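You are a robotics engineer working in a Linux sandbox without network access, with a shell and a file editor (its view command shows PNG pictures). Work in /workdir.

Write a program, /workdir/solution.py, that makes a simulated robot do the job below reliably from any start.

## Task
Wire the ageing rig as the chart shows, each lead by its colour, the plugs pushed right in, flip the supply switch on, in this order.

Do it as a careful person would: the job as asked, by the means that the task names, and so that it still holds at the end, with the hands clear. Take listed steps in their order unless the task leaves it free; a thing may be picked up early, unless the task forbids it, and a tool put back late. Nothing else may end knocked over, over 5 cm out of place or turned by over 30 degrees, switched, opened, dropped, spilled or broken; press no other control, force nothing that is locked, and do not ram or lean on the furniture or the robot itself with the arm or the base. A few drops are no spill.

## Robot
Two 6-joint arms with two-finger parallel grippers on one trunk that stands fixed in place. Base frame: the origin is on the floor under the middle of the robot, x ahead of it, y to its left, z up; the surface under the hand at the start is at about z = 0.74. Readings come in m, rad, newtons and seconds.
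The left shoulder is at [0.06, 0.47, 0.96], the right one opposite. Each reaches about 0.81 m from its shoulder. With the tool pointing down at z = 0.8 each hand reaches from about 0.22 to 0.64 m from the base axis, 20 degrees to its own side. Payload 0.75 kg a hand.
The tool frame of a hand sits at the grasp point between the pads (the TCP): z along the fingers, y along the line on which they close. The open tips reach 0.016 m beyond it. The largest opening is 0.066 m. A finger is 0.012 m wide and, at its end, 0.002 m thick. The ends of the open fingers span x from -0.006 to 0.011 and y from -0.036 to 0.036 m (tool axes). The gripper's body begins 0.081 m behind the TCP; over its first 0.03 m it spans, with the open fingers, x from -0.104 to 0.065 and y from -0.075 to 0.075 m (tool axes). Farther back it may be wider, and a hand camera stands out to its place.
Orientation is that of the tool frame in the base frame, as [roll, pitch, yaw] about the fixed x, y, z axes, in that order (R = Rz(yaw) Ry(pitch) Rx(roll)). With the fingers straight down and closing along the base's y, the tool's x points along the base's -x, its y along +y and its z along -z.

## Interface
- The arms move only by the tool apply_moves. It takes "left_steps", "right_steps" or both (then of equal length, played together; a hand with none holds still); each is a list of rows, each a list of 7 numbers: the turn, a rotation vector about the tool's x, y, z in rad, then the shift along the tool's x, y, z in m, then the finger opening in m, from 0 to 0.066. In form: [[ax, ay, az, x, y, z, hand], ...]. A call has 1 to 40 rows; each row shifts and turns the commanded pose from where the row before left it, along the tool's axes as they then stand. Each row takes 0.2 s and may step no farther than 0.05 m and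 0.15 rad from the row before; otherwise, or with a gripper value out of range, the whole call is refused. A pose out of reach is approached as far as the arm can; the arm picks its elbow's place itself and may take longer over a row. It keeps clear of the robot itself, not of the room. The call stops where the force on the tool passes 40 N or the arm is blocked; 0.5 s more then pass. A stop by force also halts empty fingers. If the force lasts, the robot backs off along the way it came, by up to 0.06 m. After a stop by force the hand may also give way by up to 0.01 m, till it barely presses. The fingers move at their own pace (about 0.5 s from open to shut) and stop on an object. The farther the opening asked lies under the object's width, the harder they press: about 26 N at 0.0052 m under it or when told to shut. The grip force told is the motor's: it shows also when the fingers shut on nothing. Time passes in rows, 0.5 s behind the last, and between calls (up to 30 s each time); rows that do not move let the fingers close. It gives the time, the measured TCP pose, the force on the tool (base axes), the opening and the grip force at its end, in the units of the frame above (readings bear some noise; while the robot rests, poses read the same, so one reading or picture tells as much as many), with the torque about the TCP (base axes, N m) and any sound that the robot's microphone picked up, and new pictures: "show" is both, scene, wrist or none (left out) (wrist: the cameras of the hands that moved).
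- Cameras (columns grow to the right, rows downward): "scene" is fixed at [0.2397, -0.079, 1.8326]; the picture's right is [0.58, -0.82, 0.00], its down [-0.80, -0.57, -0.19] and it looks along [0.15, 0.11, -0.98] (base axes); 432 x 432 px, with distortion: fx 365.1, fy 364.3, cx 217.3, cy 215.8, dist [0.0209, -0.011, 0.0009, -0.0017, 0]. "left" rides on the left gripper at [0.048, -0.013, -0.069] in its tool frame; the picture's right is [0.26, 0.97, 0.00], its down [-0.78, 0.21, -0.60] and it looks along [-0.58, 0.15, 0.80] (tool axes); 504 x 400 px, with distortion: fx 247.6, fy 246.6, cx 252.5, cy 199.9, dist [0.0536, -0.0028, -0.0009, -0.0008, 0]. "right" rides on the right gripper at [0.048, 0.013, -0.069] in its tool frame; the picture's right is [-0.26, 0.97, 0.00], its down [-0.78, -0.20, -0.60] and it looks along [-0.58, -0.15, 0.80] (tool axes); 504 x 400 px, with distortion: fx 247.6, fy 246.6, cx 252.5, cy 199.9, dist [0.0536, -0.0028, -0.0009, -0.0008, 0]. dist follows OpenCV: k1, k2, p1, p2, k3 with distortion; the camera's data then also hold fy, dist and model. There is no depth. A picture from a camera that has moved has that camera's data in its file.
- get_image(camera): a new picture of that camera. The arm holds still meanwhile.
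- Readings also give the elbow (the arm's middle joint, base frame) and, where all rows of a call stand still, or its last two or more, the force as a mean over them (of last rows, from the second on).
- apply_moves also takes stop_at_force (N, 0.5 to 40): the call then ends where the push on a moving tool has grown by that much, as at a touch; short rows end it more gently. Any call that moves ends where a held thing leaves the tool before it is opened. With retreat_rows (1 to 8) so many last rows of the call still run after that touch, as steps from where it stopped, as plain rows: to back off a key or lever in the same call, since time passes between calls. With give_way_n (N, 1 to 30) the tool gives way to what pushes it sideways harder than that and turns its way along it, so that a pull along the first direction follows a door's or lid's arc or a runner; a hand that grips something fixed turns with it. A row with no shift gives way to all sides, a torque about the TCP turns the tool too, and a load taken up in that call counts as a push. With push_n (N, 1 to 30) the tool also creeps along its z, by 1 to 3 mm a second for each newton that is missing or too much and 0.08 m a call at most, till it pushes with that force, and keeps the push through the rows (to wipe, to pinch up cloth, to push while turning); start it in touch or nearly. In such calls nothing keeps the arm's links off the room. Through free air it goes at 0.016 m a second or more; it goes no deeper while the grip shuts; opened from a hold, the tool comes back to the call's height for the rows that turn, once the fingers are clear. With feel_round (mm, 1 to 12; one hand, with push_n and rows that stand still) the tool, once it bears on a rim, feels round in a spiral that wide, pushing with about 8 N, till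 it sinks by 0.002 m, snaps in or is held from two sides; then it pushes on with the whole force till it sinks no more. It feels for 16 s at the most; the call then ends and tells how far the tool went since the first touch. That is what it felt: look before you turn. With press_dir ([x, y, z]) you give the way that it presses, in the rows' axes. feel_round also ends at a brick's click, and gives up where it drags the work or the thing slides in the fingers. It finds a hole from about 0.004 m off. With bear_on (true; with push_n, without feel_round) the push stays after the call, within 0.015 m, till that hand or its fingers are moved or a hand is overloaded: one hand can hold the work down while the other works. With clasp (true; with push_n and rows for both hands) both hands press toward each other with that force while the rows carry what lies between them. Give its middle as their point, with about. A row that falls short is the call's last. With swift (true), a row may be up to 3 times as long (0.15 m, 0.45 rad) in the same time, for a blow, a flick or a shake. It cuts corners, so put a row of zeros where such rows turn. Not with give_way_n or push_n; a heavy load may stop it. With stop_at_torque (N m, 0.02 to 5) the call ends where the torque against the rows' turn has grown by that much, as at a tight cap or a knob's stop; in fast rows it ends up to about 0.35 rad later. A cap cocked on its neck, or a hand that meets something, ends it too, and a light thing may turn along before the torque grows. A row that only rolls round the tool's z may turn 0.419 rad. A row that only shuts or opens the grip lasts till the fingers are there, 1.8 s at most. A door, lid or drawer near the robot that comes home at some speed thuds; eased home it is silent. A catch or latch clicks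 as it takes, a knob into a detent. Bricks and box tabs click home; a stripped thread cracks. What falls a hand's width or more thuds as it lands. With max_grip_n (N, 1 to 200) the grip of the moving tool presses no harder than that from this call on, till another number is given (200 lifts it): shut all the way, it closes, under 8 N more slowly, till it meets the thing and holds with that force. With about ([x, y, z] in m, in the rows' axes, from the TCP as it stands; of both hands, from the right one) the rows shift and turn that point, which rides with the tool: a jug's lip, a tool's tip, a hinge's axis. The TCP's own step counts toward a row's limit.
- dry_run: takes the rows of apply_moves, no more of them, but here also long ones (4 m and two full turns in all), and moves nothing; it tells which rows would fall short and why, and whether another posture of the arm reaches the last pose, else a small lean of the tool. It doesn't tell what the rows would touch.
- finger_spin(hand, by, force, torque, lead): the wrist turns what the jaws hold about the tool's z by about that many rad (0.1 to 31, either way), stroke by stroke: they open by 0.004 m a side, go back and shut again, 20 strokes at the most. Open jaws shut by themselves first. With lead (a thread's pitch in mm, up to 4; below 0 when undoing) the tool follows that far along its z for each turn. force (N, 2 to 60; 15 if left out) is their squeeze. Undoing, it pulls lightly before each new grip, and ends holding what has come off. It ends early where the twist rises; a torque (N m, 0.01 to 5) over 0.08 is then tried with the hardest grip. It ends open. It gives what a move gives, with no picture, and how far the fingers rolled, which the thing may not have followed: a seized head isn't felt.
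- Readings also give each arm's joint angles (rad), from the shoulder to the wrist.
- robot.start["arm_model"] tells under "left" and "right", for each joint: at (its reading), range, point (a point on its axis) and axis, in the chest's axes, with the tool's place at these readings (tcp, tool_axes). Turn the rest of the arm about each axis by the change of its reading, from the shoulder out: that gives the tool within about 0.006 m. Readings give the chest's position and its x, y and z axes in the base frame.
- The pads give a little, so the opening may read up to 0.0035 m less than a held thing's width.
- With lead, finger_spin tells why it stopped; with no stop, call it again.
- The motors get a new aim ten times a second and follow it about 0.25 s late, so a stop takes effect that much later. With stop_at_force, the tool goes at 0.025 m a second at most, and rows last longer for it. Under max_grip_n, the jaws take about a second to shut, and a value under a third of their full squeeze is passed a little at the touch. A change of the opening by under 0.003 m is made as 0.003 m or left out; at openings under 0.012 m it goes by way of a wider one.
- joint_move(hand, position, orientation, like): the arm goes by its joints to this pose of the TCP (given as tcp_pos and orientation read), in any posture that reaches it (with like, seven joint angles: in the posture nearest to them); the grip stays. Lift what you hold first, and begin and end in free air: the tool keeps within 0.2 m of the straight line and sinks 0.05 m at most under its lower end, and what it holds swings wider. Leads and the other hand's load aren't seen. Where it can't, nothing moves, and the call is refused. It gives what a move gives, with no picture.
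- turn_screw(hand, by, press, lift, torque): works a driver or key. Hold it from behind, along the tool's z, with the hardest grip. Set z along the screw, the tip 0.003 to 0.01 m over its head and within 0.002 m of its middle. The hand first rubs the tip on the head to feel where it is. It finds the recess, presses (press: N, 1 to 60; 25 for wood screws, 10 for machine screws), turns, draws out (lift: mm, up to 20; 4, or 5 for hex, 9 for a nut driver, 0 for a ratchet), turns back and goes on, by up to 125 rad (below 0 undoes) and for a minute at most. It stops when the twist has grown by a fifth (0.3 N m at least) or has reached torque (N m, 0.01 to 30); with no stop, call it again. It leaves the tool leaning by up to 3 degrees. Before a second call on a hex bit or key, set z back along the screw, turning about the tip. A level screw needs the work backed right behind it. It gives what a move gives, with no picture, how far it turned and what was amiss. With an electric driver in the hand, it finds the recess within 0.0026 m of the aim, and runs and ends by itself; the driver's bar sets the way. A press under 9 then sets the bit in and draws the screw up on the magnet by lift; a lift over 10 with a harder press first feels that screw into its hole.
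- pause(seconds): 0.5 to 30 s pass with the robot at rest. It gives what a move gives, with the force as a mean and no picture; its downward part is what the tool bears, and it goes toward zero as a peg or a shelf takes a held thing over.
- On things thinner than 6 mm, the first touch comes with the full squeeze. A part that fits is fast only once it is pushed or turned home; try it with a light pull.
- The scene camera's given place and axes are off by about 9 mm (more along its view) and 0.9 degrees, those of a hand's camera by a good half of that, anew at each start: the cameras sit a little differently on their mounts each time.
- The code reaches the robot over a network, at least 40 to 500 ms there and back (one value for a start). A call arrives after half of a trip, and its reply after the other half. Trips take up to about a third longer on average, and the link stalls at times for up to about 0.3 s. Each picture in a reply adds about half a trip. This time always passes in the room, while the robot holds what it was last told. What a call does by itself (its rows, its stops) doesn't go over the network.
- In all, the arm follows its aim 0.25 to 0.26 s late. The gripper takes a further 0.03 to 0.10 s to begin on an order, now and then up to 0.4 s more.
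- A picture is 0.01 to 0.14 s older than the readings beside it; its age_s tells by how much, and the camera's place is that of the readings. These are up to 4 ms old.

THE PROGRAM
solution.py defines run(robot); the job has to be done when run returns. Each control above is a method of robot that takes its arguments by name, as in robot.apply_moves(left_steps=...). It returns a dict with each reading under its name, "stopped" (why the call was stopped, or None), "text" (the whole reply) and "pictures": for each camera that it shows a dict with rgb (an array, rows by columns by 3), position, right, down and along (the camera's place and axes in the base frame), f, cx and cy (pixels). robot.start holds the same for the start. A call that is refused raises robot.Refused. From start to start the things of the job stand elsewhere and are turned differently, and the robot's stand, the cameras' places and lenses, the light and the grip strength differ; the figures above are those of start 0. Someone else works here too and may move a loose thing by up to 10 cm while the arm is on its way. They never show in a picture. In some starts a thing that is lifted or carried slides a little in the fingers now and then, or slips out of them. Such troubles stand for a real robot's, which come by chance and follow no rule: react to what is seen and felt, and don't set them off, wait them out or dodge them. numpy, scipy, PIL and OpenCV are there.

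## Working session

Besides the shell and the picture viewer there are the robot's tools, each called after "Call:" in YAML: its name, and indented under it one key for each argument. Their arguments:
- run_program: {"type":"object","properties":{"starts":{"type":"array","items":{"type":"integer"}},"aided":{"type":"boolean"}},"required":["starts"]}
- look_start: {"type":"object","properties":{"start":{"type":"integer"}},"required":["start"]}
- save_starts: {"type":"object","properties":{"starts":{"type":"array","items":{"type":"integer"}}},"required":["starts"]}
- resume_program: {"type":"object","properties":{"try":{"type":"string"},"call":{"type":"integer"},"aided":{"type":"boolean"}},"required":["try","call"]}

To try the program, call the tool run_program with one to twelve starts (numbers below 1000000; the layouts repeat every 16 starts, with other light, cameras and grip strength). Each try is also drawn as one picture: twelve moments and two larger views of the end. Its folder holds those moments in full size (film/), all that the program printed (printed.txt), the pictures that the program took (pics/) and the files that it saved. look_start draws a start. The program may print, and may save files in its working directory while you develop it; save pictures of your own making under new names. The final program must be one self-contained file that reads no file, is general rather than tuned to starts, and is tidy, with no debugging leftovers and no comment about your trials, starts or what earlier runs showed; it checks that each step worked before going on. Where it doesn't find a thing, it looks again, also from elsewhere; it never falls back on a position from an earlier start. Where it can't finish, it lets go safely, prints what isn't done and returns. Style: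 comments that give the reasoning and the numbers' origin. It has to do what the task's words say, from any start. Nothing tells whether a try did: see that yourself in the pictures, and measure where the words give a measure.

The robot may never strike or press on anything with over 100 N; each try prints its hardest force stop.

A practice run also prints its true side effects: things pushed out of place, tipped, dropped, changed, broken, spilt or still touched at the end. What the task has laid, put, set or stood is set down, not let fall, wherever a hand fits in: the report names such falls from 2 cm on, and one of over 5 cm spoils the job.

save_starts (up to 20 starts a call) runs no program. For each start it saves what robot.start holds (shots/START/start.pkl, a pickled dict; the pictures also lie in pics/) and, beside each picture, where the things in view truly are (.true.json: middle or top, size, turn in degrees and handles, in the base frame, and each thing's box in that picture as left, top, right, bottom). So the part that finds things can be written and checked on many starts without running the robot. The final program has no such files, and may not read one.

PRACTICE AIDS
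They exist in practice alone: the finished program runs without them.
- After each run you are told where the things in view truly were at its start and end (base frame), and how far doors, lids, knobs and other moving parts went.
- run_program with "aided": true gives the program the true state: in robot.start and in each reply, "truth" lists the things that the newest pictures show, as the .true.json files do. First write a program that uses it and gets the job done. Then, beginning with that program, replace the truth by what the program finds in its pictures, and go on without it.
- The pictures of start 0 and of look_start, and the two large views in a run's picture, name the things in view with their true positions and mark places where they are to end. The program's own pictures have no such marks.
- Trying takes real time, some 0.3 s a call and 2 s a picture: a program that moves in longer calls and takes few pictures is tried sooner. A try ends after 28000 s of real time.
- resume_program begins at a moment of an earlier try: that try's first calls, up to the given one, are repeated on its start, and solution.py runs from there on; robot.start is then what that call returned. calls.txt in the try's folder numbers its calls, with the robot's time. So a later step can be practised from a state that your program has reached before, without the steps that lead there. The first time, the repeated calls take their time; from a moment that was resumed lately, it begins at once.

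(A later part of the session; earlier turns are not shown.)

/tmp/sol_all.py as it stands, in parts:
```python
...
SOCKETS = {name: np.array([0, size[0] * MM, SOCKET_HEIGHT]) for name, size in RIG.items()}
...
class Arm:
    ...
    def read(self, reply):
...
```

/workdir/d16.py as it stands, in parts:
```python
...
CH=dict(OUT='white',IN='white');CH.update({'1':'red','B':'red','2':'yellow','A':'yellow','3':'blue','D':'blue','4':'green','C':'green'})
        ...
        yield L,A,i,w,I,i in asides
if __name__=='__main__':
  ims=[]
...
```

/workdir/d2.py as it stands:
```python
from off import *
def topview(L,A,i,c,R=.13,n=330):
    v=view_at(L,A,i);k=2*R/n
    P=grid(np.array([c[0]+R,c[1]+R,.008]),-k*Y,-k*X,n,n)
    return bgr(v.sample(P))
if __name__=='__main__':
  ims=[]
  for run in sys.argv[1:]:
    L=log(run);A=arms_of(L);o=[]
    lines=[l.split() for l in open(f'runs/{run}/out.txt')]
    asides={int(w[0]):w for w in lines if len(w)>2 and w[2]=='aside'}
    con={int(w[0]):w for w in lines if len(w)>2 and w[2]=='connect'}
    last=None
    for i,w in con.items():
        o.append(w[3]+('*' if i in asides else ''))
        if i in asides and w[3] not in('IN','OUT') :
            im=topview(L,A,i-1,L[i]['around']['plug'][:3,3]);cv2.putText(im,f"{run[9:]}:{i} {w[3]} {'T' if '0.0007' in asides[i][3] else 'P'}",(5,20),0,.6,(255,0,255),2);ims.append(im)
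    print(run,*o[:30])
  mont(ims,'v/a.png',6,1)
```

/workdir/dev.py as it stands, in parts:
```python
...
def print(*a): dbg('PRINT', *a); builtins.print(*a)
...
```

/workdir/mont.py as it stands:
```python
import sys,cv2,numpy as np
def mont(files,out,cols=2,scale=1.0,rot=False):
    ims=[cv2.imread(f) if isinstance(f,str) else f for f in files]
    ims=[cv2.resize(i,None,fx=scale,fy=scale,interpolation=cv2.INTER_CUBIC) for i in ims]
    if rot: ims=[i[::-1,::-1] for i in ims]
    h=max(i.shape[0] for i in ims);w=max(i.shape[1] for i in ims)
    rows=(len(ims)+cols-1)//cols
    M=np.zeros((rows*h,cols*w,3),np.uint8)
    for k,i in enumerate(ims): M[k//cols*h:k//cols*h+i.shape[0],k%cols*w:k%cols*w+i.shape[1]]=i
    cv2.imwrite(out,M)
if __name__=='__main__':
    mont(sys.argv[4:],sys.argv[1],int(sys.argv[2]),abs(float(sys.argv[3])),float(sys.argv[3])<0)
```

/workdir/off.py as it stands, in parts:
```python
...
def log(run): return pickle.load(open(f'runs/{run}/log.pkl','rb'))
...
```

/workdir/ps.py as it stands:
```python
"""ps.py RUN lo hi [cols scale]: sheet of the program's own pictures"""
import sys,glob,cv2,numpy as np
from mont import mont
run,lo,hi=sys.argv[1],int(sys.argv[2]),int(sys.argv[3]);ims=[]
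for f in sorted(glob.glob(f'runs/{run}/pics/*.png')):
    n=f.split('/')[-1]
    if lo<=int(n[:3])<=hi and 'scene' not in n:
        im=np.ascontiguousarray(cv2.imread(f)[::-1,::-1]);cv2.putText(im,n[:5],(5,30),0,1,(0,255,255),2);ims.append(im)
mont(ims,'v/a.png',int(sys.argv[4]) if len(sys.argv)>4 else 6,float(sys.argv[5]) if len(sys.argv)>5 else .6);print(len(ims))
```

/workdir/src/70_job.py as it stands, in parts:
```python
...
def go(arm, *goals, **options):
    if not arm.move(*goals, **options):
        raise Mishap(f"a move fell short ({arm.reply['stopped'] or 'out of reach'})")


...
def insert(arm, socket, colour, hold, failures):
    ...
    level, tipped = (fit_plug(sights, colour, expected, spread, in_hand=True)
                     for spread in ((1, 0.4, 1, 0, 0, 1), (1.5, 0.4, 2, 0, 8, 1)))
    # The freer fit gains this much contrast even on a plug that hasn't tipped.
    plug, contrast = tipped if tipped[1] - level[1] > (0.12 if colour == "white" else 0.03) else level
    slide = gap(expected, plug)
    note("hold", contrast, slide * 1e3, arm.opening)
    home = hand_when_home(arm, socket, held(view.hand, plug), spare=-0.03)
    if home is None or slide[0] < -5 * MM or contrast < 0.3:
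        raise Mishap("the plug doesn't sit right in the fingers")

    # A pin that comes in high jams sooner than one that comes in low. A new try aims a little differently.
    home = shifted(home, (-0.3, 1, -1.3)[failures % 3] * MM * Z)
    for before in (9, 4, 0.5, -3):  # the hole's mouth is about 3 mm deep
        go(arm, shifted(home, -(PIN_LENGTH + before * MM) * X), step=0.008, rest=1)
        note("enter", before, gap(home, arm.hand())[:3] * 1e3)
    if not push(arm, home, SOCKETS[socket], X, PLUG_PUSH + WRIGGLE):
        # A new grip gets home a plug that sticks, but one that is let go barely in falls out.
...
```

View /workdir/v/a.png

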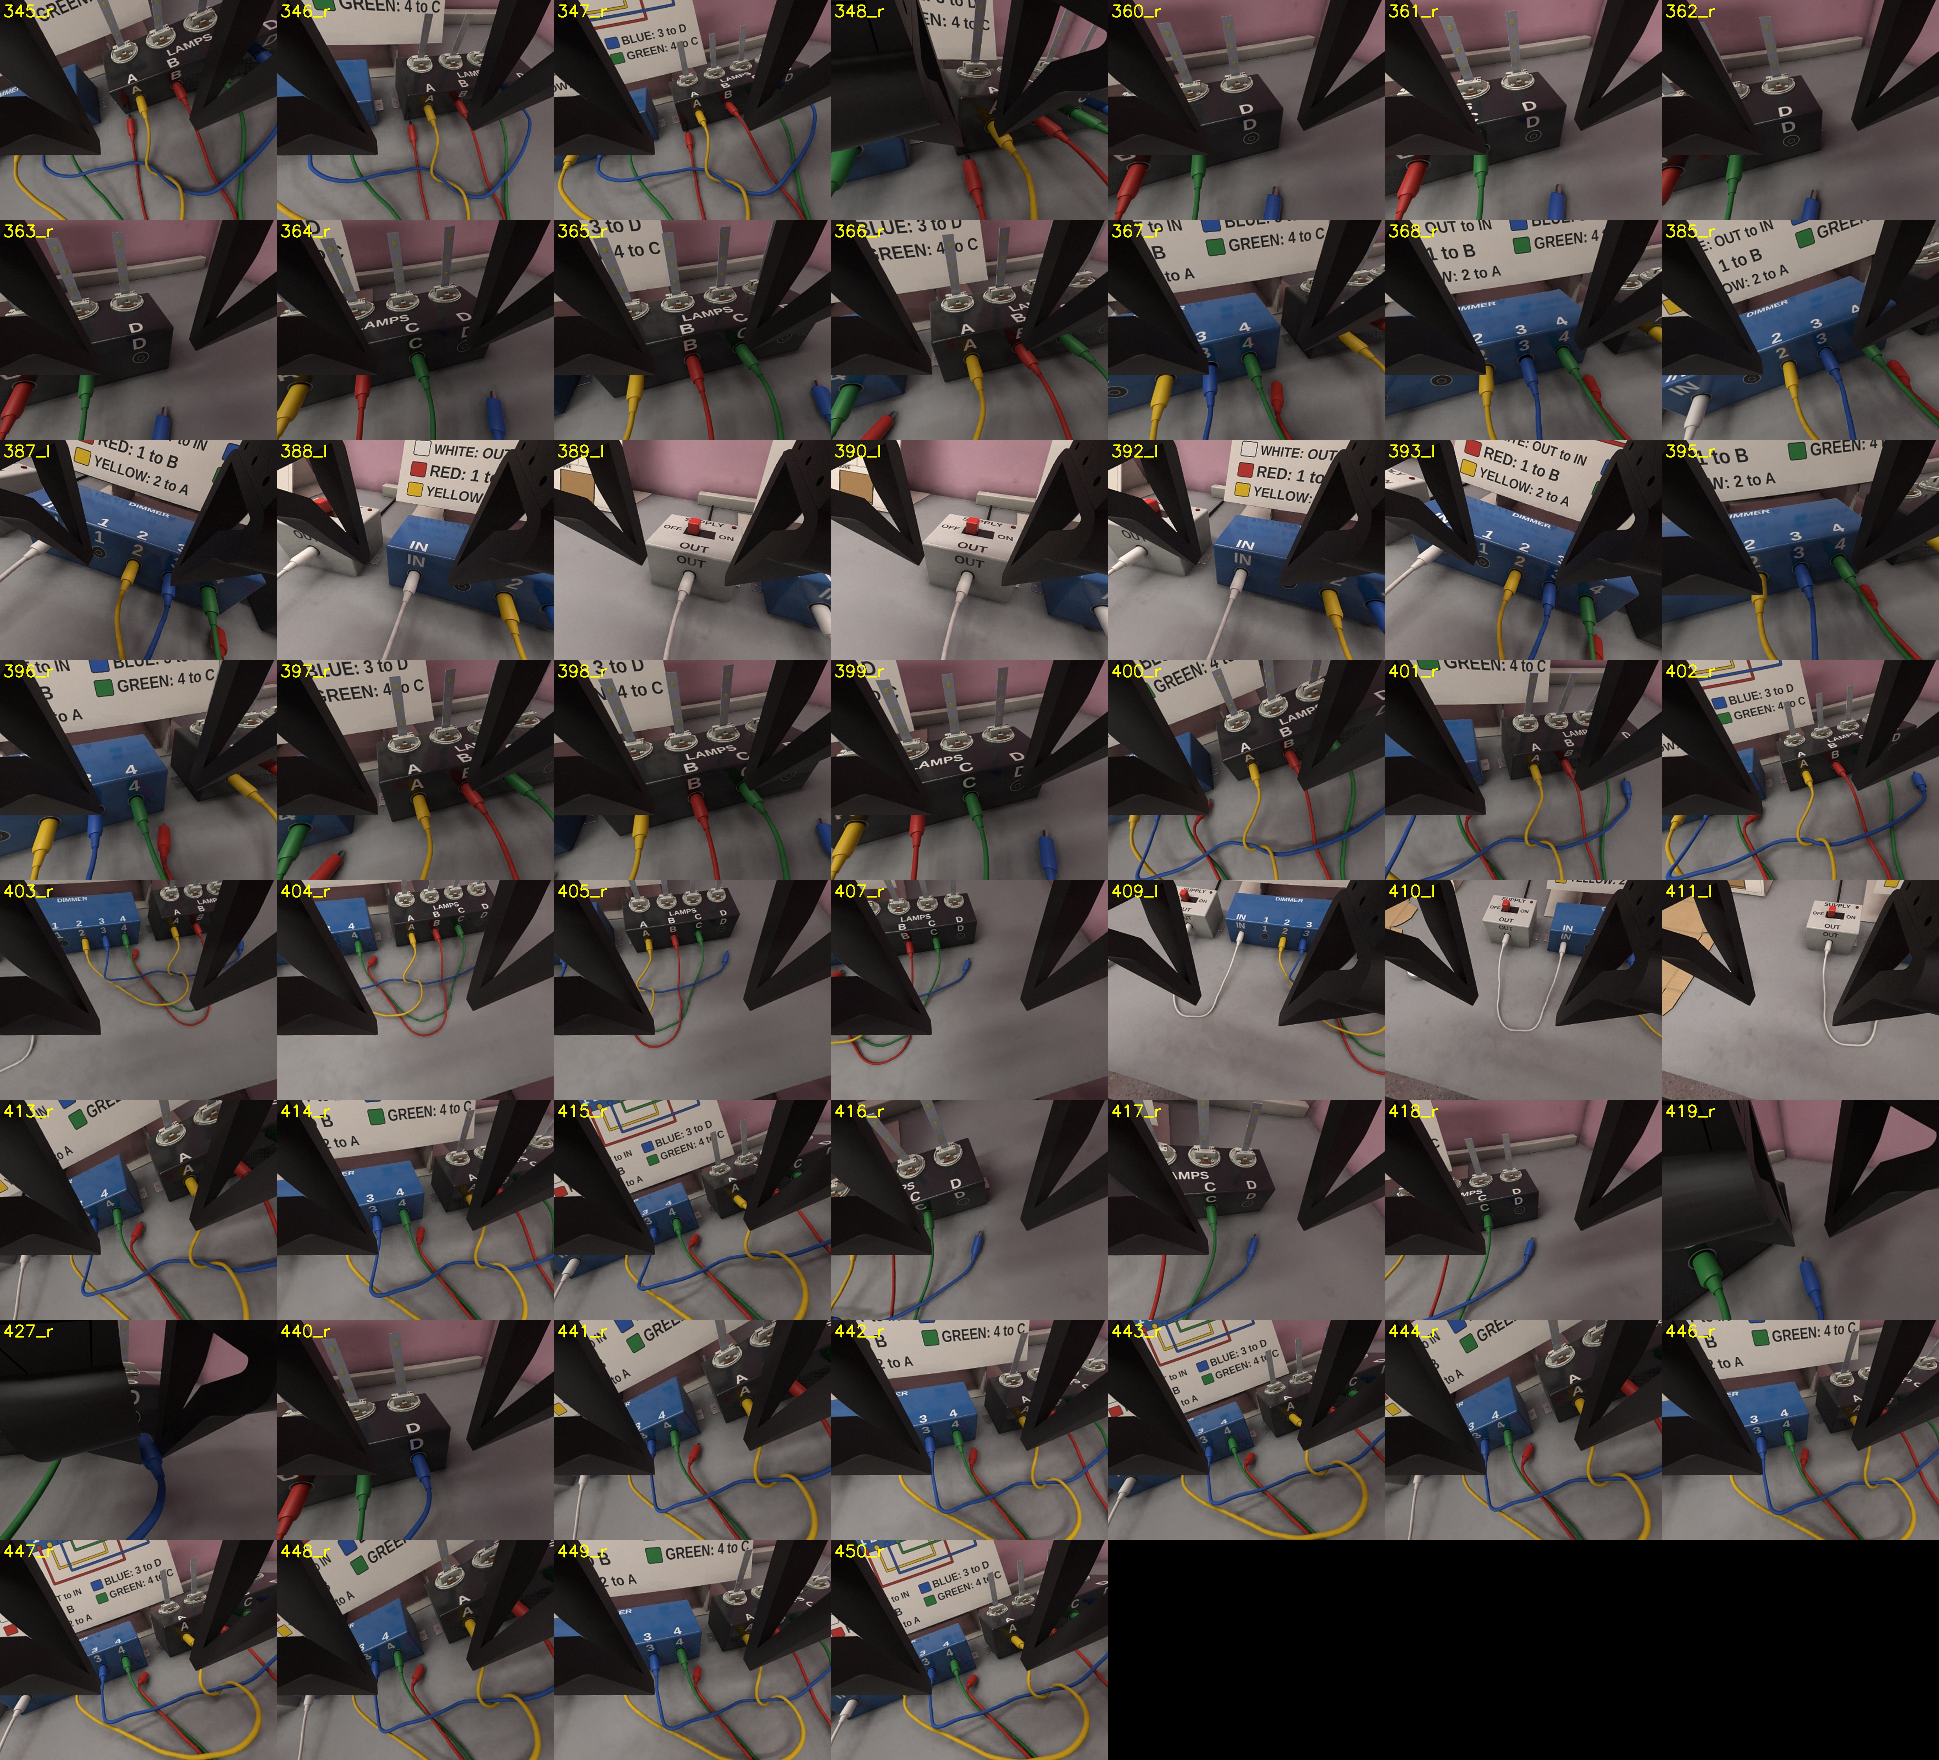

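```bash
cd /workdir && ls runs/013_start74/pics | grep png | cut -c1-5 | tr '\n' ' '; python3 ps.py 013_start74 100 350 7 .55
```

```text
000_l 000_r 000_s 002_l 003_l 005_l 006_l 007_l 009_l 010_l 011_l 013_l 014_l 015_l 017_l 018_l 020_l 021_l 024_r 025_r 027_r 028_r 029_r 031_r 032_r 033_r 035_r 036_r 037_r 039_r 040_r 041_r 044_l 045_l 047_l 048_l 058_l 074_l 075_l 077_l 078_l 079_l 089_l 104_l 107_r 108_r 109_r 110_r 118_r 132_r 133_r 134_r 136_r 137_r 145_r 159_r 160_r 162_r 163_r 164_r 173_r 186_r 188_l 190_l 191_l 192_l 201_l 214_l 216_r 217_r 218_r 219_r 221_r 222_r 223_r 224_r 225_r 226_r 234_r 250_r 251_r 252_r 253_r 254_r 255_r 257_r 258_r 259_r 260_r 261_r 270_r 282_r 283_r 285_r 286_r 287_r 294_r 307_r 308_r 309_r 310_r 311_r 312_r 314_r 315_r 316_r 317_r 318_r 326_r 341_r 357_l 359_r 360_r 361_r 362_r 363_r 365_r 366_r 368_l 369_l 370_l 371_l 372_l 373_l 375_r 376_r 377_r 378_r 379_r 381_r 382_r 383_r 385_l 386_l 387_l 67
```

View /workdir/v/a.png

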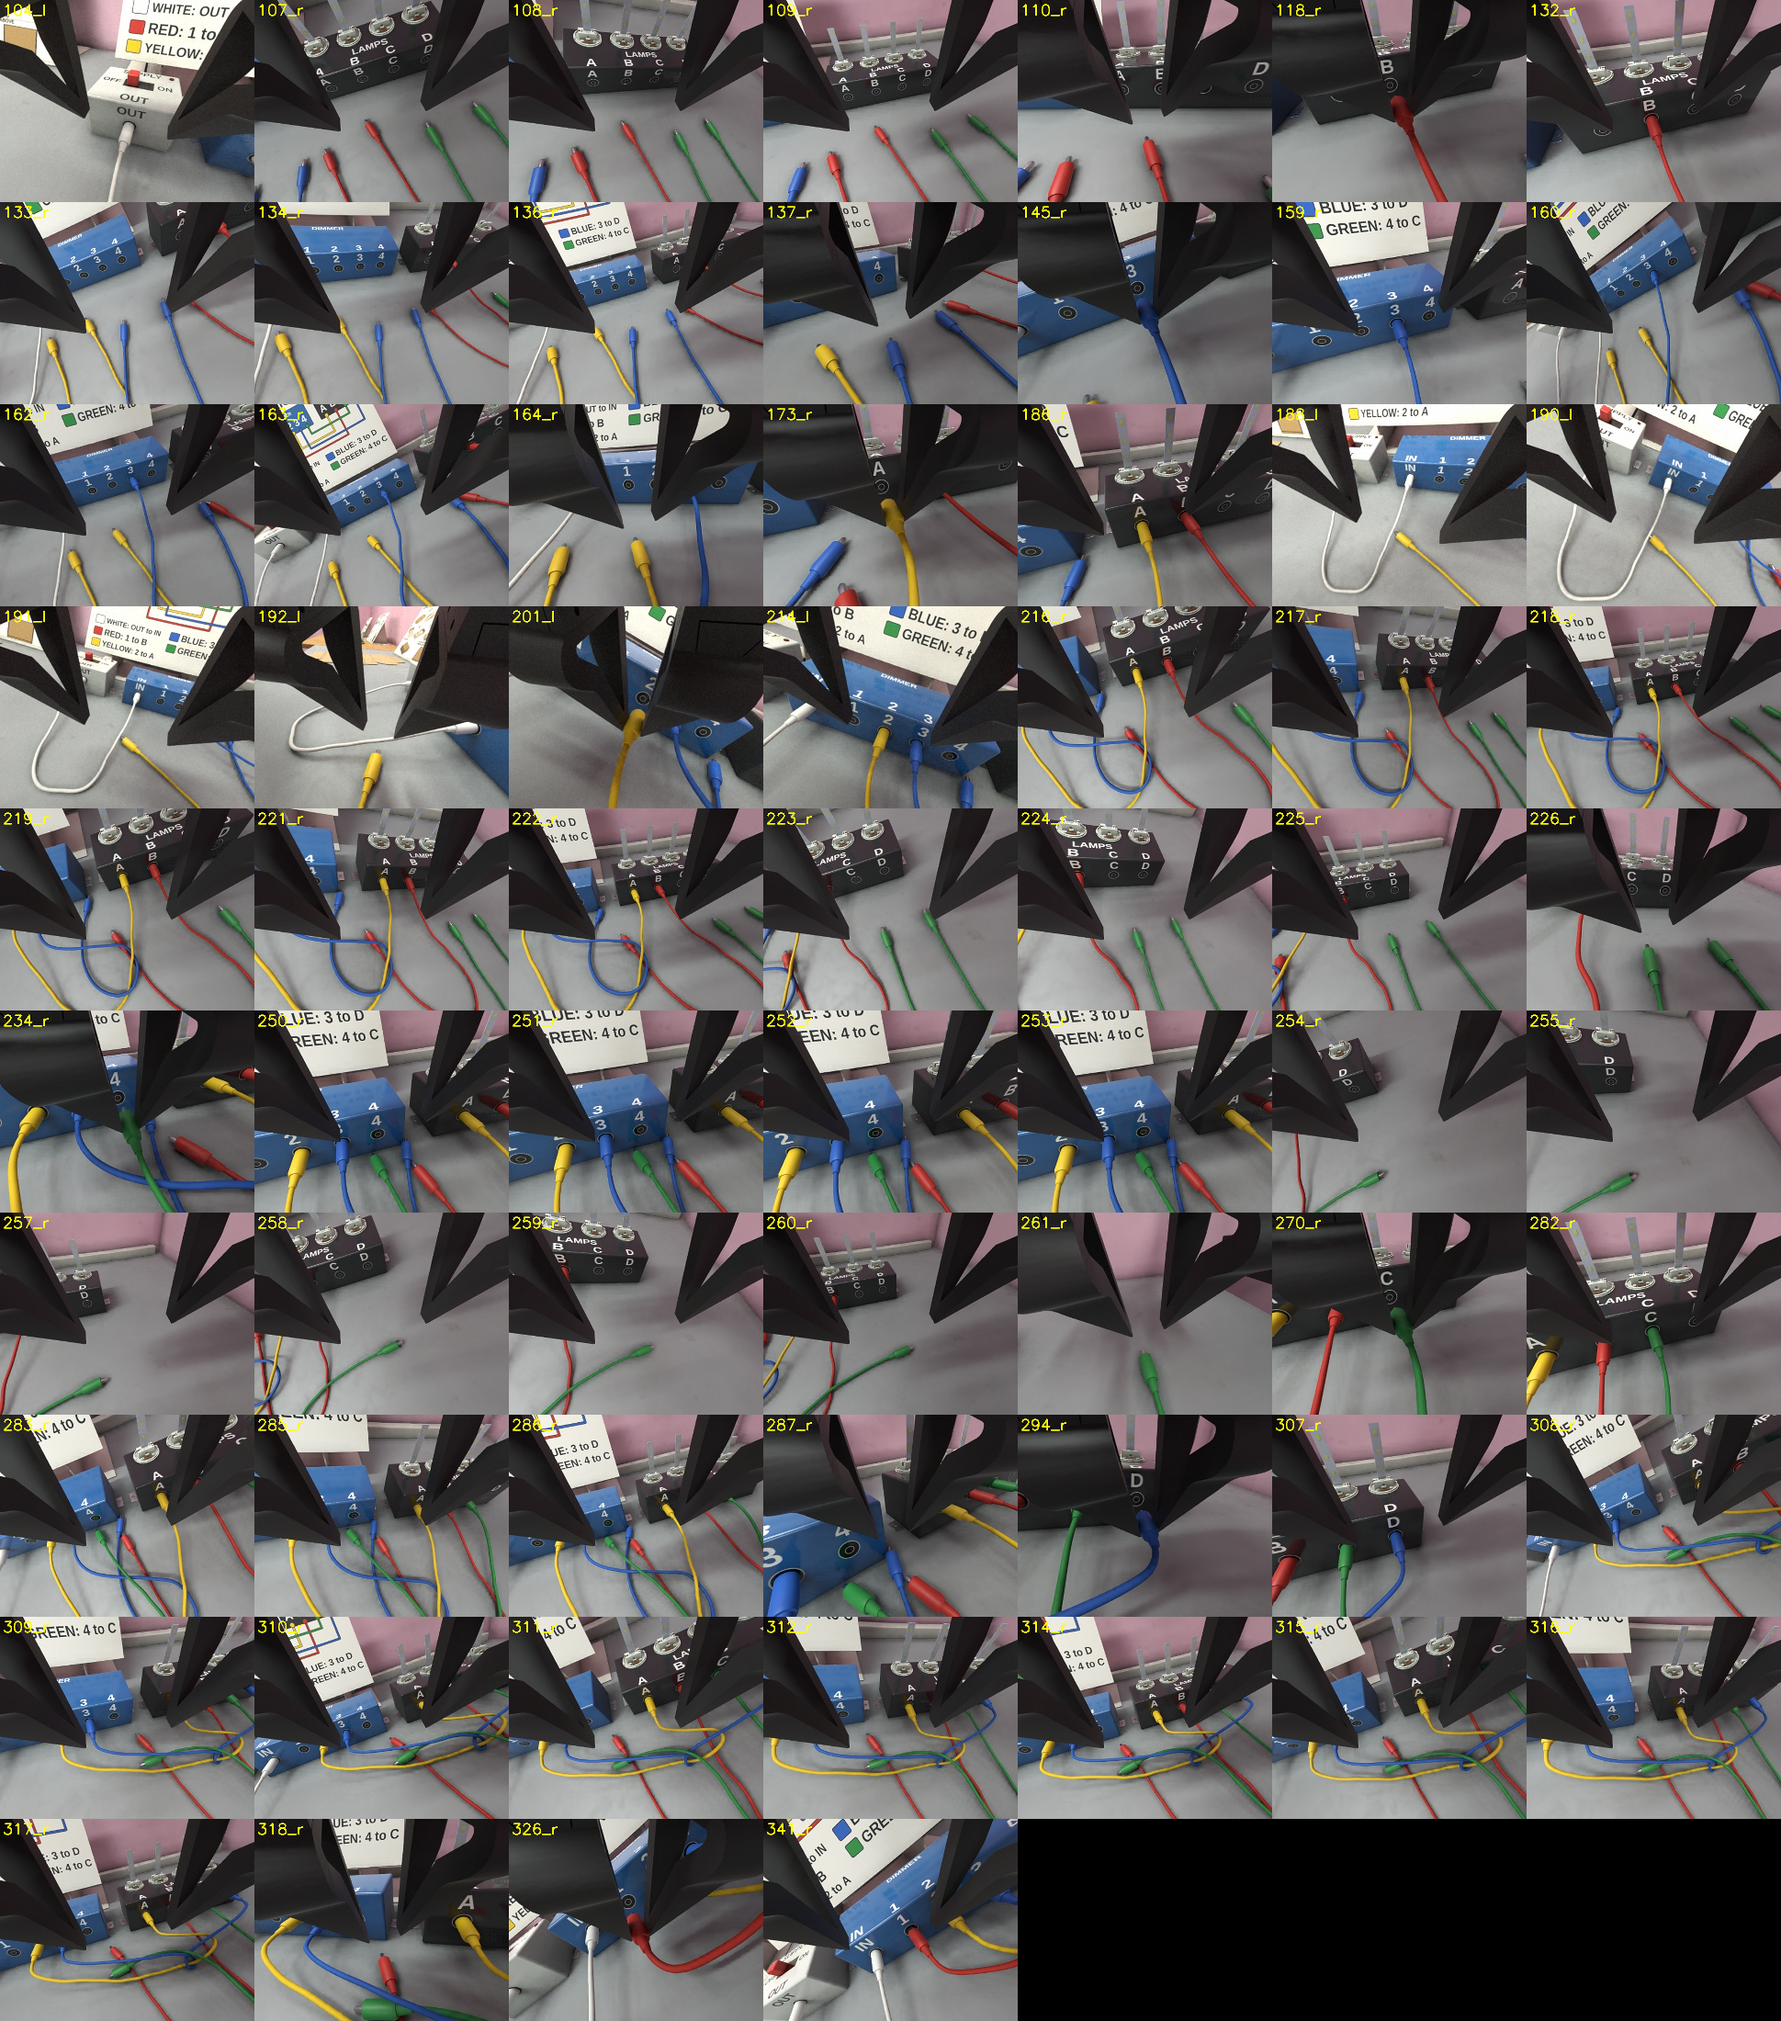

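```bash
cd /workdir; cat seq.py; python3 seq.py $(cd runs; ls -d 009_* 010_* 011_* 012_*) 2>&1 | cut -c1-200
```

```text
import sys
for run in sys.argv[1:]:
    lines=[l.split() for l in open(f'runs/{run}/out.txt')]
    asides={int(w[0]):w for w in lines if len(w)>2 and w[2]=='aside'}
    o=[(w[3]+w[4][0]+('*' if int(w[0]) in asides else '') if w[2]=='connect' else '!'+w[0]) for w in lines if len(w)>2 and (w[2]=='connect' or w[1]=='PRINT')]
    print(run[9:],*o[:44])
1 2l 3r Cr Br 4r Ar* Ar* Ar* Ar !222 1r Ar Dr OUTl INl !364
12 3r Br Cr 2l !132 2l* 2l* 2l Ar* Al* Ar Dr 4r* 4r 1r OUTl INl !377 INl !408 INl !472
14 Br Cr 2l 3l 4r 1r* 1r* 1r Al* Ar* Ar* Ar* Ar Dr* Dr OUTl INl !398
2 Cr 2l 3r* 3r* 3r Br Dr 4r Ar 1r* 1r* 1r OUTl INl* INl !373
4 Br Cr 3l* 3r 2l Ar* Ar* Ar 1r* 1r* 1r* 1r* 1r* 4r* 4r 1r* 1l !319 1r* 1l* 1l Dr* Dr OUTl INl !518
5 3r Br Cr 2l Ar* Ar 1r* 1r* 1r 4r Dr OUTl INl !331 INl !383
7 3r 2l 4r Br Cr* Cr Ar* Ar 1r* 1r* 1r Dr* Dr* !277 Dr* !288 Dr* Dr* Dr* Dr INl !363 OUTl !366 INr* INl* !391 OUTl* !403 INl* !414 OUTl* !425 INl* !436 OUTl* !447 INl* !458 OUTl* !469 INl* !483 OUTl*
8 3r* 3r 2l !80 Br Cr 2l 1r* 1r Dr 4r* 4r Al* Ar* Ar INl !341 OUTl INl !368 INl !371 INl !374 INl !377 INl !380 INl !383 INl !386 INl !389 INl !392 INl !395 INl !398 INl !401 INl !404
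16 INl OUTl Br 4r Cr Dr 3r* 3r* 3r* 3r* 3r* 3r* 3r* 3r* 1r Al* Ar !357 Al* Ar !377 Al* Ar !397 Al* Ar* Ar* Ar* Ar* 2l* 2l 3r* 3r* 3r* 3r* 3r* 3r* 3r* 3r* 3r Ar* Ar* Ar* Ar*
19 INl OUTl 1r 3r* 3r* 3r* 3r* 3r* 3r* 3r* 3r* 3r* 4r Cr* Cr Dr* Dr Br Al* Ar* Ar* Ar* Ar* Ar* Ar* Ar* Ar* Ar* Ar* Ar* Ar* Ar* Ar* Ar* Ar* 2l 3r* 3r* 3r* 3r* 3r* 3r* 3r* 3r*
20 INl !62 INl OUTl Br Al* Ar 3r 2l* 2l* 2r !235 2r* 2l* 2l* 2l* 2l* 1r 4r Cr* Cr Dr* Dr 2l !444 2r* 2l* 2l* 2l* 2l* !517 2l* 2r !621
22 INl OUTl 3r 4r Br* Br Cr Ar 2l* 2l* 2l* 2l* 2l* 2l* 2l* 2l* 2l* Dr 1r !398 !401 2r 1r !527
23 OUTl INl !58 INl !61 INl !64 INl* !68 Al* Ar* Ar* Ar* Ar* Al* Ar* Ar* Ar* Cr 3r* 3r 1r 4r Br Dr Al* Ar* Ar* Ar* Ar* Ar* Ar* Ar* Ar* 2l* 2l* 2l INl Ar* Ar* Ar* Ar* Ar* Ar*
24 INl !41 INl OUTl 3r* 3r* 3r* 3r* 3r* 3r* 3r Ar* Ar* Ar* Ar* Ar* Br 2l 4r Cr* Cr 1r Dr* Dr Ar* Ar* Ar* Ar* Ar* Ar* Ar* Ar* Ar* Ar* Ar* Ar* Ar* Ar* Ar* Ar* Ar* Ar* Ar* Ar*
25 INl* INl OUTl Br 3r 4r Cr Dr Ar !223 1r Ar !251 2l* 2l Ar* Ar !341 3r* 3r !422
26 INl OUTl* OUTl Br 3r Ar 2l* 2l* 2l* 2l* 2l* 2l* 2l* 2l* 2l* 1r !313 1r* 1l* 1r* 1l* 4r Cr* !411 Cr* Cr Dr 2r* 2r* 2r* 2r* 2r* 2l* 2l* 2l* 2l* 1r* 1r* 1r* 1l* !678 2r* 2r* 2l*
27 OUTl* OUTl* OUTl* OUTl* OUTl* INl* INl* INl* INl* OUTl* OUTl* OUTl* OUTl* OUTl* INl* INl* INl* INl* INl* INl* INl* INl* INl* !377 INl OUTl* OUTl* OUTl !464 OUTl Br Ar 2l* 2l* 2l* 2l* 2l* 2l* 2l* 2l
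29 OUTl INl 3r 4r Br Cr* Cr* Cr Ar* Ar* Ar* Ar* Ar* 1r Dr Ar* Ar* Ar* Ar 2l* 2l* 2l !431 2l !434 2l* 2l* 2l* 2l* 2l* 2l* 2l* 2l* 2l* 2l* 2l* 2l* 2l* 2l* 2l* 2l* 2l* 2l* 2l*
30 OUTl* OUTl* OUTl* OUTl* OUTl* INl* INl* INl* INl* INl* INl OUTl* OUTl* OUTl* OUTl* OUTl !305 OUTl* OUTl* OUTl Br 4r Cr* Cr Ar Dr 3r* 3r* 3r !530 2r* 2r* 2r* 1r 2r !607 3r* !615 2r* 2r* 2r* 2r* 2r* 
31 INl OUTl Cr 3r Br Dr 4r Ar 1r* 1r* 1r* 1r* 1r !288 2l* 2l* 2l* 2l* 2l* 2l* 2l* 2l* 2l* 1r* !439 2l* 2l* 2l* 2l* 2l* !524 2l* 2l* 2l* 2l* 3r 1r* 1r* 1r* !680 1r* !692 2r* 2l*
33 INl !62 INl OUTl 3r 4r Br Cr Ar 2l* 2l 1r Dr* Dr !364
34 INl OUTl Cr 3r Ar* Ar 1r 2l* 2r 4r* 4r Br Dr !376
35 INl OUTl 1r 3r 4r Cr Br Al* Ar 2l* 2l Dr !330
36 INl OUTl Br 3l Ar 2l 1r* 1r 4r Cr Dr* Dr !340
37 INl OUTl Br 3r Ar 2l* 2l 1r Cr 4r Dr !323
39 OUTl INl !61 INl !65 INl !69 INl !73 Ar* Ar* Ar* Ar* !129 Ar* Ar* Ar* Ar* 1r 3r Cr Br 4r Dr* Dr Al* Ar* Ar* Ar 2l INl !469 !477 INr* INl !551 INl* INl 3r !675
40 INl OUTl 3r Br Ar 2l !156 2l* 2l* 2l 1r* 1r 4r Cr Dr* Dr !445
41 INl OUTl Br 3r 4r Cr Dr Al* Ar !242 1r !272 !279 !286 !293 !300 !307 !314 !321 !328 !335 !342 !349 !356 !363 !370 !377 !384 !391 !398 !398
42 INl OUTl !85 OUTl Br Ar 3r Cr 1r* 1r 2l* 2l Dr 4r !391
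44 INl OUTl 3r Br Ar 2l !187 2l 1r* 1r Dr 4r Cr !356
45 OUTl INl 3r 4r 1r !146 Br 1r* 1l !190 Cr Dr Ar 2l 1r* 1r !391
47 INl OUTl Cr 3r Dr 4r Br Ar 2l 1r !301
39 OUTl INl Al* Ar !106 Ar* Ar 1r* 1r 3r 4r Br Cr 2l Dr !408
41 INl OUTl Br 3r 4r Cr Dr !206 Ar 2l 1r !308
48 INl OUTl Br 4r Cr Dr 2l 1r Al !233 Al !236 !240 3r Al !268 Al !271 Al !274 Al !277 Al !280 Al !283 Al !286 Al !289 Al !292 Al !295 Al !298 Al !301 Al !304 Al !307 Al !310
50 INl OUTl Cr 3r Al* Ar 1r 2l* 2r !237 4r* 4r Dr !279 Br Dr !381
54 INl OUTl 3r 4r Br* Br Cr Al* Ar !233 1r !236 2l 1r* 1l !282 !291 Dr !347 4r* 4r 1r !389 1l !393 1r* 1l !462
55 OUTl INl Al* Ar 1r* 1r 3r 4r Br Cr 2l Dr !361
56 INl OUTl 3r Br Ar !161 2l 4r Cr Dr* Dr* Dr 1r !341
57 INl OUTl Br 3r 4r Cr Dr* Dr* Dr !233 Ar !270 2l 1r !347
58 INl OUTl Br 3r Ar 2l 1r 4r Cr Dr* Dr !354
59 OUTl INl Br !97 Br Ar 2l* 2l 1r 3r Cr 4r Dr !333
61 OUTl INl Br 3r 4r !155 Cr Ar 2l 1r* 1r* 1r Dr !334
62 OUTl INl Br 4r Cr Dr !178 3r 1r !214 Ar 2l 1r !269 1r* !287 1r* !305 1r* 1l !324 1r* 1l* 1l !464
```

```bash
cd /workdir && cat tl.py | head -30; python3 - <<'E'
import pickle
L=pickle.load(open('/workdir/runs/012_start54/log.pkl','rb'))
for k in (0,100,-1,-2,-3):
    print(k,L[k]['tag'],str(L[k].get('truth'))[:700])
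E
python3 -c "import mujoco" ; python3 -c "import numba"; which gcc cc clang
```

```text
from off import *
for run in sys.argv[1:]:
    L=log(run);st={};out=[]
    for i,e in enumerate(L):
        for t in e.get('truth',[]) if e['pictures'] else []:
            if t['name'].endswith('plug'):
                c=t['centre']-ORG
                for k,S in SOCKETS.items():
                    if abs(c[1]-S[1])<.006 and abs(c[2]-S[2])<.005 and c[0]>-.024:
                        o=round(-c[0]*1e3-15)
                        if k in st and abs(o-st[k][0])>=2 or k not in st and o>1: out.append(f"{k}:{st.get(k)}->{o}@{i}({e['tag'].split('<')[0]})")
                        st[k]=(o,i)
        if 'heard: pop' in e['text']: out.append(f"POP@{i}({e['tag']})")
        if e.get('stopped'): out.append(f"STOP@{i}({e['tag']}:{e['stopped'].split(':')[1][:25]})")
    print(run,*out)
0 start [{'name': 'white lead', 'centre': [0.358, 0.306, 0.743], 'corners': [[0.466, 0.319, 0.746], [0.294, 0.353, 0.742], [0.281, 0.292, 0.742], [0.446, 0.242, 0.746]], 'top_z': 0.746}, {'name': 'white plug', 'centre': [0.486, 0.314, 0.746], 'size': [0.013, 0.013, 0.046], 'yaw': -105.0, 'tilt': 90, 'foot_top_z': [0.74, 0.753]}, {'name': 'white plug', 'centre': [0.466, 0.236, 0.746], 'size': [0.013, 0.013, 0.046], 'yaw': -105.0, 'tilt': 90, 'foot_top_z': [0.74, 0.753]}, {'name': 'red lead', 'centre': [0.267, -0.182, 0.744], 'corners': [[0.376, -0.171, 0.747], [0.2, -0.136, 0.742], [0.189, -0.188, 0.742], [0.353, -0.249, 0.747]], 'top_z': 0.747}, {'name': 'red plug', 'centre': [0.396, -0.177, 0.747],
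100 push<insert [{'name': 'white lead', 'centre': [0.398, 0.17, 0.757], 'corners': [[0.496, 0.105, 0.775], [0.496, 0.24, 0.775], [0.332, 0.201, 0.745], [0.333, 0.131, 0.743]], 'top_z': 0.775}, {'name': 'white plug', 'centre': [0.517, 0.24, 0.776], 'size': [0.013, 0.013, 0.046], 'yaw': -90.0, 'tilt': 91, 'foot_top_z': [0.768, 0.783]}, {'name': 'white plug', 'centre': [0.517, 0.105, 0.776], 'size': [0.013, 0.013, 0.046], 'yaw': -90.0, 'tilt': 91, 'foot_top_z': [0.768, 0.784]}, {'name': 'red lead', 'centre': [0.268, -0.178, 0.744], 'corners': [[0.377, -0.166, 0.747], [0.207, -0.13, 0.742], [0.191, -0.185, 0.742], [0.353, -0.249, 0.747]], 'top_z': 0.747}, {'name': 'red plug', 'centre': [0.396, -0.174, 0.747], '
-1 <genexpr><park [{'name': 'white lead', 'centre': [0.398, 0.17, 0.757], 'corners': [[0.496, 0.105, 0.775], [0.496, 0.24, 0.775], [0.332, 0.201, 0.745], [0.333, 0.131, 0.743]], 'top_z': 0.775}, {'name': 'white plug', 'centre': [0.517, 0.24, 0.776], 'size': [0.013, 0.013, 0.046], 'yaw': -90.0, 'tilt': 91, 'foot_top_z': [0.768, 0.783]}, {'name': 'red lead', 'centre': [0.421, -0.1, 0.762], 'corners': [[0.496, -0.247, 0.776], [0.496, 0.051, 0.775], [0.45, 0.031, 0.768], [0.441, -0.223, 0.767]], 'top_z': 0.776}, {'name': 'red plug', 'centre': [0.517, 0.051, 0.776], 'size': [0.013, 0.013, 0.046], 'yaw': -90.0, 'tilt': 91, 'foot_top_z': [0.767, 0.784]}, {'name': 'red plug', 'centre': [0.517, -0.247, 0.776], 'size':
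-2 find_knob<switch_on [{'name': 'white lead', 'centre': [0.398, 0.17, 0.757], 'corners': [[0.496, 0.105, 0.775], [0.496, 0.24, 0.775], [0.332, 0.201, 0.745], [0.333, 0.131, 0.743]], 'top_z': 0.775}, {'name': 'white plug', 'centre': [0.517, 0.24, 0.776], 'size': [0.013, 0.013, 0.046], 'yaw': -90.0, 'tilt': 91, 'foot_top_z': [0.768, 0.783]}, {'name': 'red lead', 'centre': [0.421, -0.1, 0.762], 'corners': [[0.496, -0.247, 0.776], [0.496, 0.051, 0.775], [0.45, 0.031, 0.768], [0.441, -0.223, 0.767]], 'top_z': 0.776}, {'name': 'red plug', 'centre': [0.517, 0.051, 0.776], 'size': [0.013, 0.013, 0.046], 'yaw': -90.0, 'tilt': 91, 'foot_top_z': [0.767, 0.784]}, {'name': 'red plug', 'centre': [0.517, -0.247, 0.776], 'size':
-3 switch_on [{'name': 'white lead', 'centre': [0.398, 0.17, 0.757], 'corners': [[0.496, 0.105, 0.775], [0.496, 0.24, 0.775], [0.332, 0.201, 0.745], [0.333, 0.131, 0.743]], 'top_z': 0.775}, {'name': 'white plug', 'centre': [0.517, 0.24, 0.776], 'size': [0.013, 0.013, 0.046], 'yaw': -90.0, 'tilt': 91, 'foot_top_z': [0.768, 0.783]}, {'name': 'red lead', 'centre': [0.421, -0.1, 0.762], 'corners': [[0.496, -0.247, 0.776], [0.496, 0.051, 0.775], [0.45, 0.031, 0.768], [0.441, -0.223, 0.767]], 'top_z': 0.776}, {'name': 'red plug', 'centre': [0.517, 0.051, 0.776], 'size': [0.013, 0.013, 0.046], 'yaw': -90.0, 'tilt': 91, 'foot_top_z': [0.767, 0.784]}, {'name': 'red plug', 'centre': [0.517, -0.247, 0.776], 'size':Traceback (most recent call last):
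  File "<string>", line 1, in <module>
    import numba
ModuleNotFoundError: No module named 'numba'
which: no gcc in (/usr/local/sbin:/usr/local/bin:/usr/sbin:/usr/bin:/sbin:/bin)
which: no cc in (/usr/local/sbin:/usr/local/bin:/usr/sbin:/usr/bin:/sbin:/bin)
which: no clang in (/usr/local/sbin:/usr/local/bin:/usr/sbin:/usr/bin:/sbin:/bin)
```

```bash
cd /workdir && cat > t1.py <<'E'
from d16 import *
import re
LEADS=[('1','B'),('2','A'),('3','D'),('4','C')]
def crossings(p,q):
    p,q=abs(p),abs(q);n=0
    while p and q:
        if p>=q:p-=q
        else:q-=p
        n+=1
    return n
class Braid:
    def __init__(s,y):
        s.y=dict(y);s.t={}
        for a,b in itertools.combinations(LEADS,2):
            o=[e in a for e in sorted(a+b,key=s.y.get)]
            s.t[a+b]=[(1,0)] if o[0]==o[1] else [(0,1)] if o[0]==o[3] else [(1,1),(1,-1)]
    def move(s,k,to):
        d=1 if to>s.y[k] else -1
        for ends,ts in s.t.items():
            if k in ends:
                i=sorted(ends,key=s.y.get).index(k);j=sorted(ends,key=lambda e:to if e==k else s.y[e]).index(k)
                for g in range(i,j,d):
                    mid=min(g,g+d)==1
                    ts[:]=[(p,q-d*p) if mid else (p+d*q,q) for p,q in ts]
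        s.y[k]=to
    def excess(s): return {CH[e[0]][0]+CH[e[2]][0]:[crossings(*t)//2 for t in ts] for e,ts in s.t.items() if any(crossings(*t)>1 for t in ts)}
NOM=dict(red=.421,yellow=.404,blue=.43,green=.407)
def initial(L):
    y={}
    for a,b in LEADS:
        best=[]
        for e in L[:32]:
            ps=[t for t in e.get('truth',[]) if t['name']==CH[a]+' plug']
            if len(ps)==2: best=ps
        ys=sorted(t['centre'][1]-.105 for t in best);y[b],y[a]=ys
    return y
if __name__=='__main__':
  for run in sys.argv[1:]:
    L=log(run);B=Braid(initial(L));txt=open(f'runs/{run}/out.txt').read().replace('[',' ').replace(']',' ')
    lines=[l.split() for l in txt.splitlines()];asides={w[0]:w for w in lines if len(w)>2 and w[2]=='aside'};nog={w[0] for w in lines if 'free' in w}
    tight=0;seq=[]
    for w in lines:
        if len(w)>2 and w[2]=='connect' and w[3] not in('IN','OUT'):
            k=w[3];t=float(w[-2])<=.017;tight+=t
            if w[0] in nog: continue
            B.move(k,float(w[6]))
            if w[0] not in asides: B.move(k,SOCKETS[k][1])
            seq.append(k+('t' if t else '*' if w[0] in asides else ''))
    fin={}
    for e in L:
        for t in e.get('truth',[]):
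            if t['name'].endswith('lead') and t['name'][:-5] in NOM: fin[t['name'][0]]=round((t['centre'][0]-NOM[t['name'][:-5]])*1e3)
    print(run[9:],' '.join(seq),'| tight',tight,'pop',sum('heard: pop' in e['text'] for e in L),'short',txt.count('fell short'),'sit',txt.count("sit right"),'|',*[f"{k}{v}" for k,v in fin.items() if v>4],'|',B.excess())
E
python3 t1.py $(cd runs; ls -d 011_* 012_*)
```

```text
33 3 4 B C A 2t 2 1 Dt D | tight 2 pop 0 short 0 sit 0 | | {'ry': [1], 'bg': [1]}
34 C 3 A* A 1 2t 2 4t 4 B D | tight 2 pop 0 short 0 sit 0 | r10 | {'ry': [1], 'bg': [1]}
35 1 3 4 C B A* A 2t 2 D | tight 1 pop 0 short 0 sit 0 | | {'bg': [1]}
36 B 3 A 2 1t 1 4 C Dt D | tight 2 pop 0 short 0 sit 0 | | {'ry': [1]}
37 B 3 A 2t 2 1 C 4 D | tight 1 pop 0 short 0 sit 0 | | {'ry': [1], 'bg': [1]}
39 A* A* A* A* A* A* A* A* 1 3 C B 4 Dt D A* A* A* A 2 3 | tight 1 pop 1 short 2 sit 0 | r21 y27 g25 | {'ry': [1], 'bg': [1]}
40 3 B A 2t 2t 2 1t 1 4 C Dt D | tight 5 pop 0 short 0 sit 0 | | {'ry': [1], 'bg': [1]}
41 B 3 4 C D A* A 1 | tight 0 pop 0 short 0 sit 0 | r24 b9 g9 | {'bg': [1]}
42 B A 3 C 1t 1 2t 2 D 4 | tight 2 pop 0 short 0 sit 0 | r12 y43 b28 g16 | {}
44 3 B A 2 2 1t 1 D 4 C | tight 1 pop 0 short 0 sit 0 | r16 b6 | {'ry': [1], 'bg': [1]}
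45 3 4 1 B 1* C D A 2 1t 1 | tight 2 pop 0 short 0 sit 1 | | {'ry': [1], 'bg': [1]}
47 C 3 D 4 B A 2 1 | tight 0 pop 0 short 0 sit 0 | r9 g7 | {'ry': [1], 'rg': [1, 0]}
39 A* A A* A 1t 1 3 4 B C 2 D | tight 1 pop 0 short 1 sit 0 | | {'bg': [1]}
41 B 3 4 C D A 2 1 | tight 0 pop 0 short 0 sit 0 | r22 y13 b10 g10 | {'ry': [1], 'bg': [1]}
48 B 4 C D 2 1 3 | tight 0 pop 0 short 0 sit 0 | | {'yb': [1]}
50 C 3 A* A 1 2t 2 4t 4 B D | tight 3 pop 0 short 0 sit 0 | r9 | {'ry': [1], 'bg': [1]}
54 3 4 Bt B C A* A 2 1t D 4t 4 1t 1 | tight 8 pop 1 short 0 sit 0 | | {'ry': [1], 'rg': [1, 0], 'bg': [1]}
55 A* A 1t 1 3 4 B C 2 D | tight 1 pop 0 short 0 sit 0 | | {'bg': [1]}
56 3 B A 2 4 C Dt Dt D 1 | tight 2 pop 0 short 0 sit 0 | r9 | {'ry': [1], 'bg': [1]}
57 B 3 4 C Dt Dt D A 2 1 | tight 2 pop 0 short 0 sit 0 | r14 y15 b9 | {'ry': [1], 'bg': [1]}
58 B 3 A 2 1 4 C Dt D | tight 1 pop 0 short 0 sit 0 | y49 b22 | {'ry': [1], 'bg': [1]}
59 B B A 2t 2 1 3 C 4 D | tight 1 pop 0 short 0 sit 1 | g24 | {'ry': [1], 'bg': [1]}
61 B 3 4 C A 2 1t 1t 1 D | tight 2 pop 0 short 0 sit 0 | | {'ry': [1], 'bg': [1]}
62 B 4 C D 3 1 A 2 1t 1t 1t 1t 1* 1 | tight 6 pop 0 short 1 sit 0 | r6 b10 | {'ry': [1], 'yb': [1, 0]}
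```

Call:
save_starts:
  starts: [73,74]

```text
shots/73: start.pkl, pics/000_scene.true.json, pics/000_right.true.json, pics/000_left.true.json
shots/74: start.pkl, pics/000_scene.true.json, pics/000_right.true.json, pics/000_left.true.json
```

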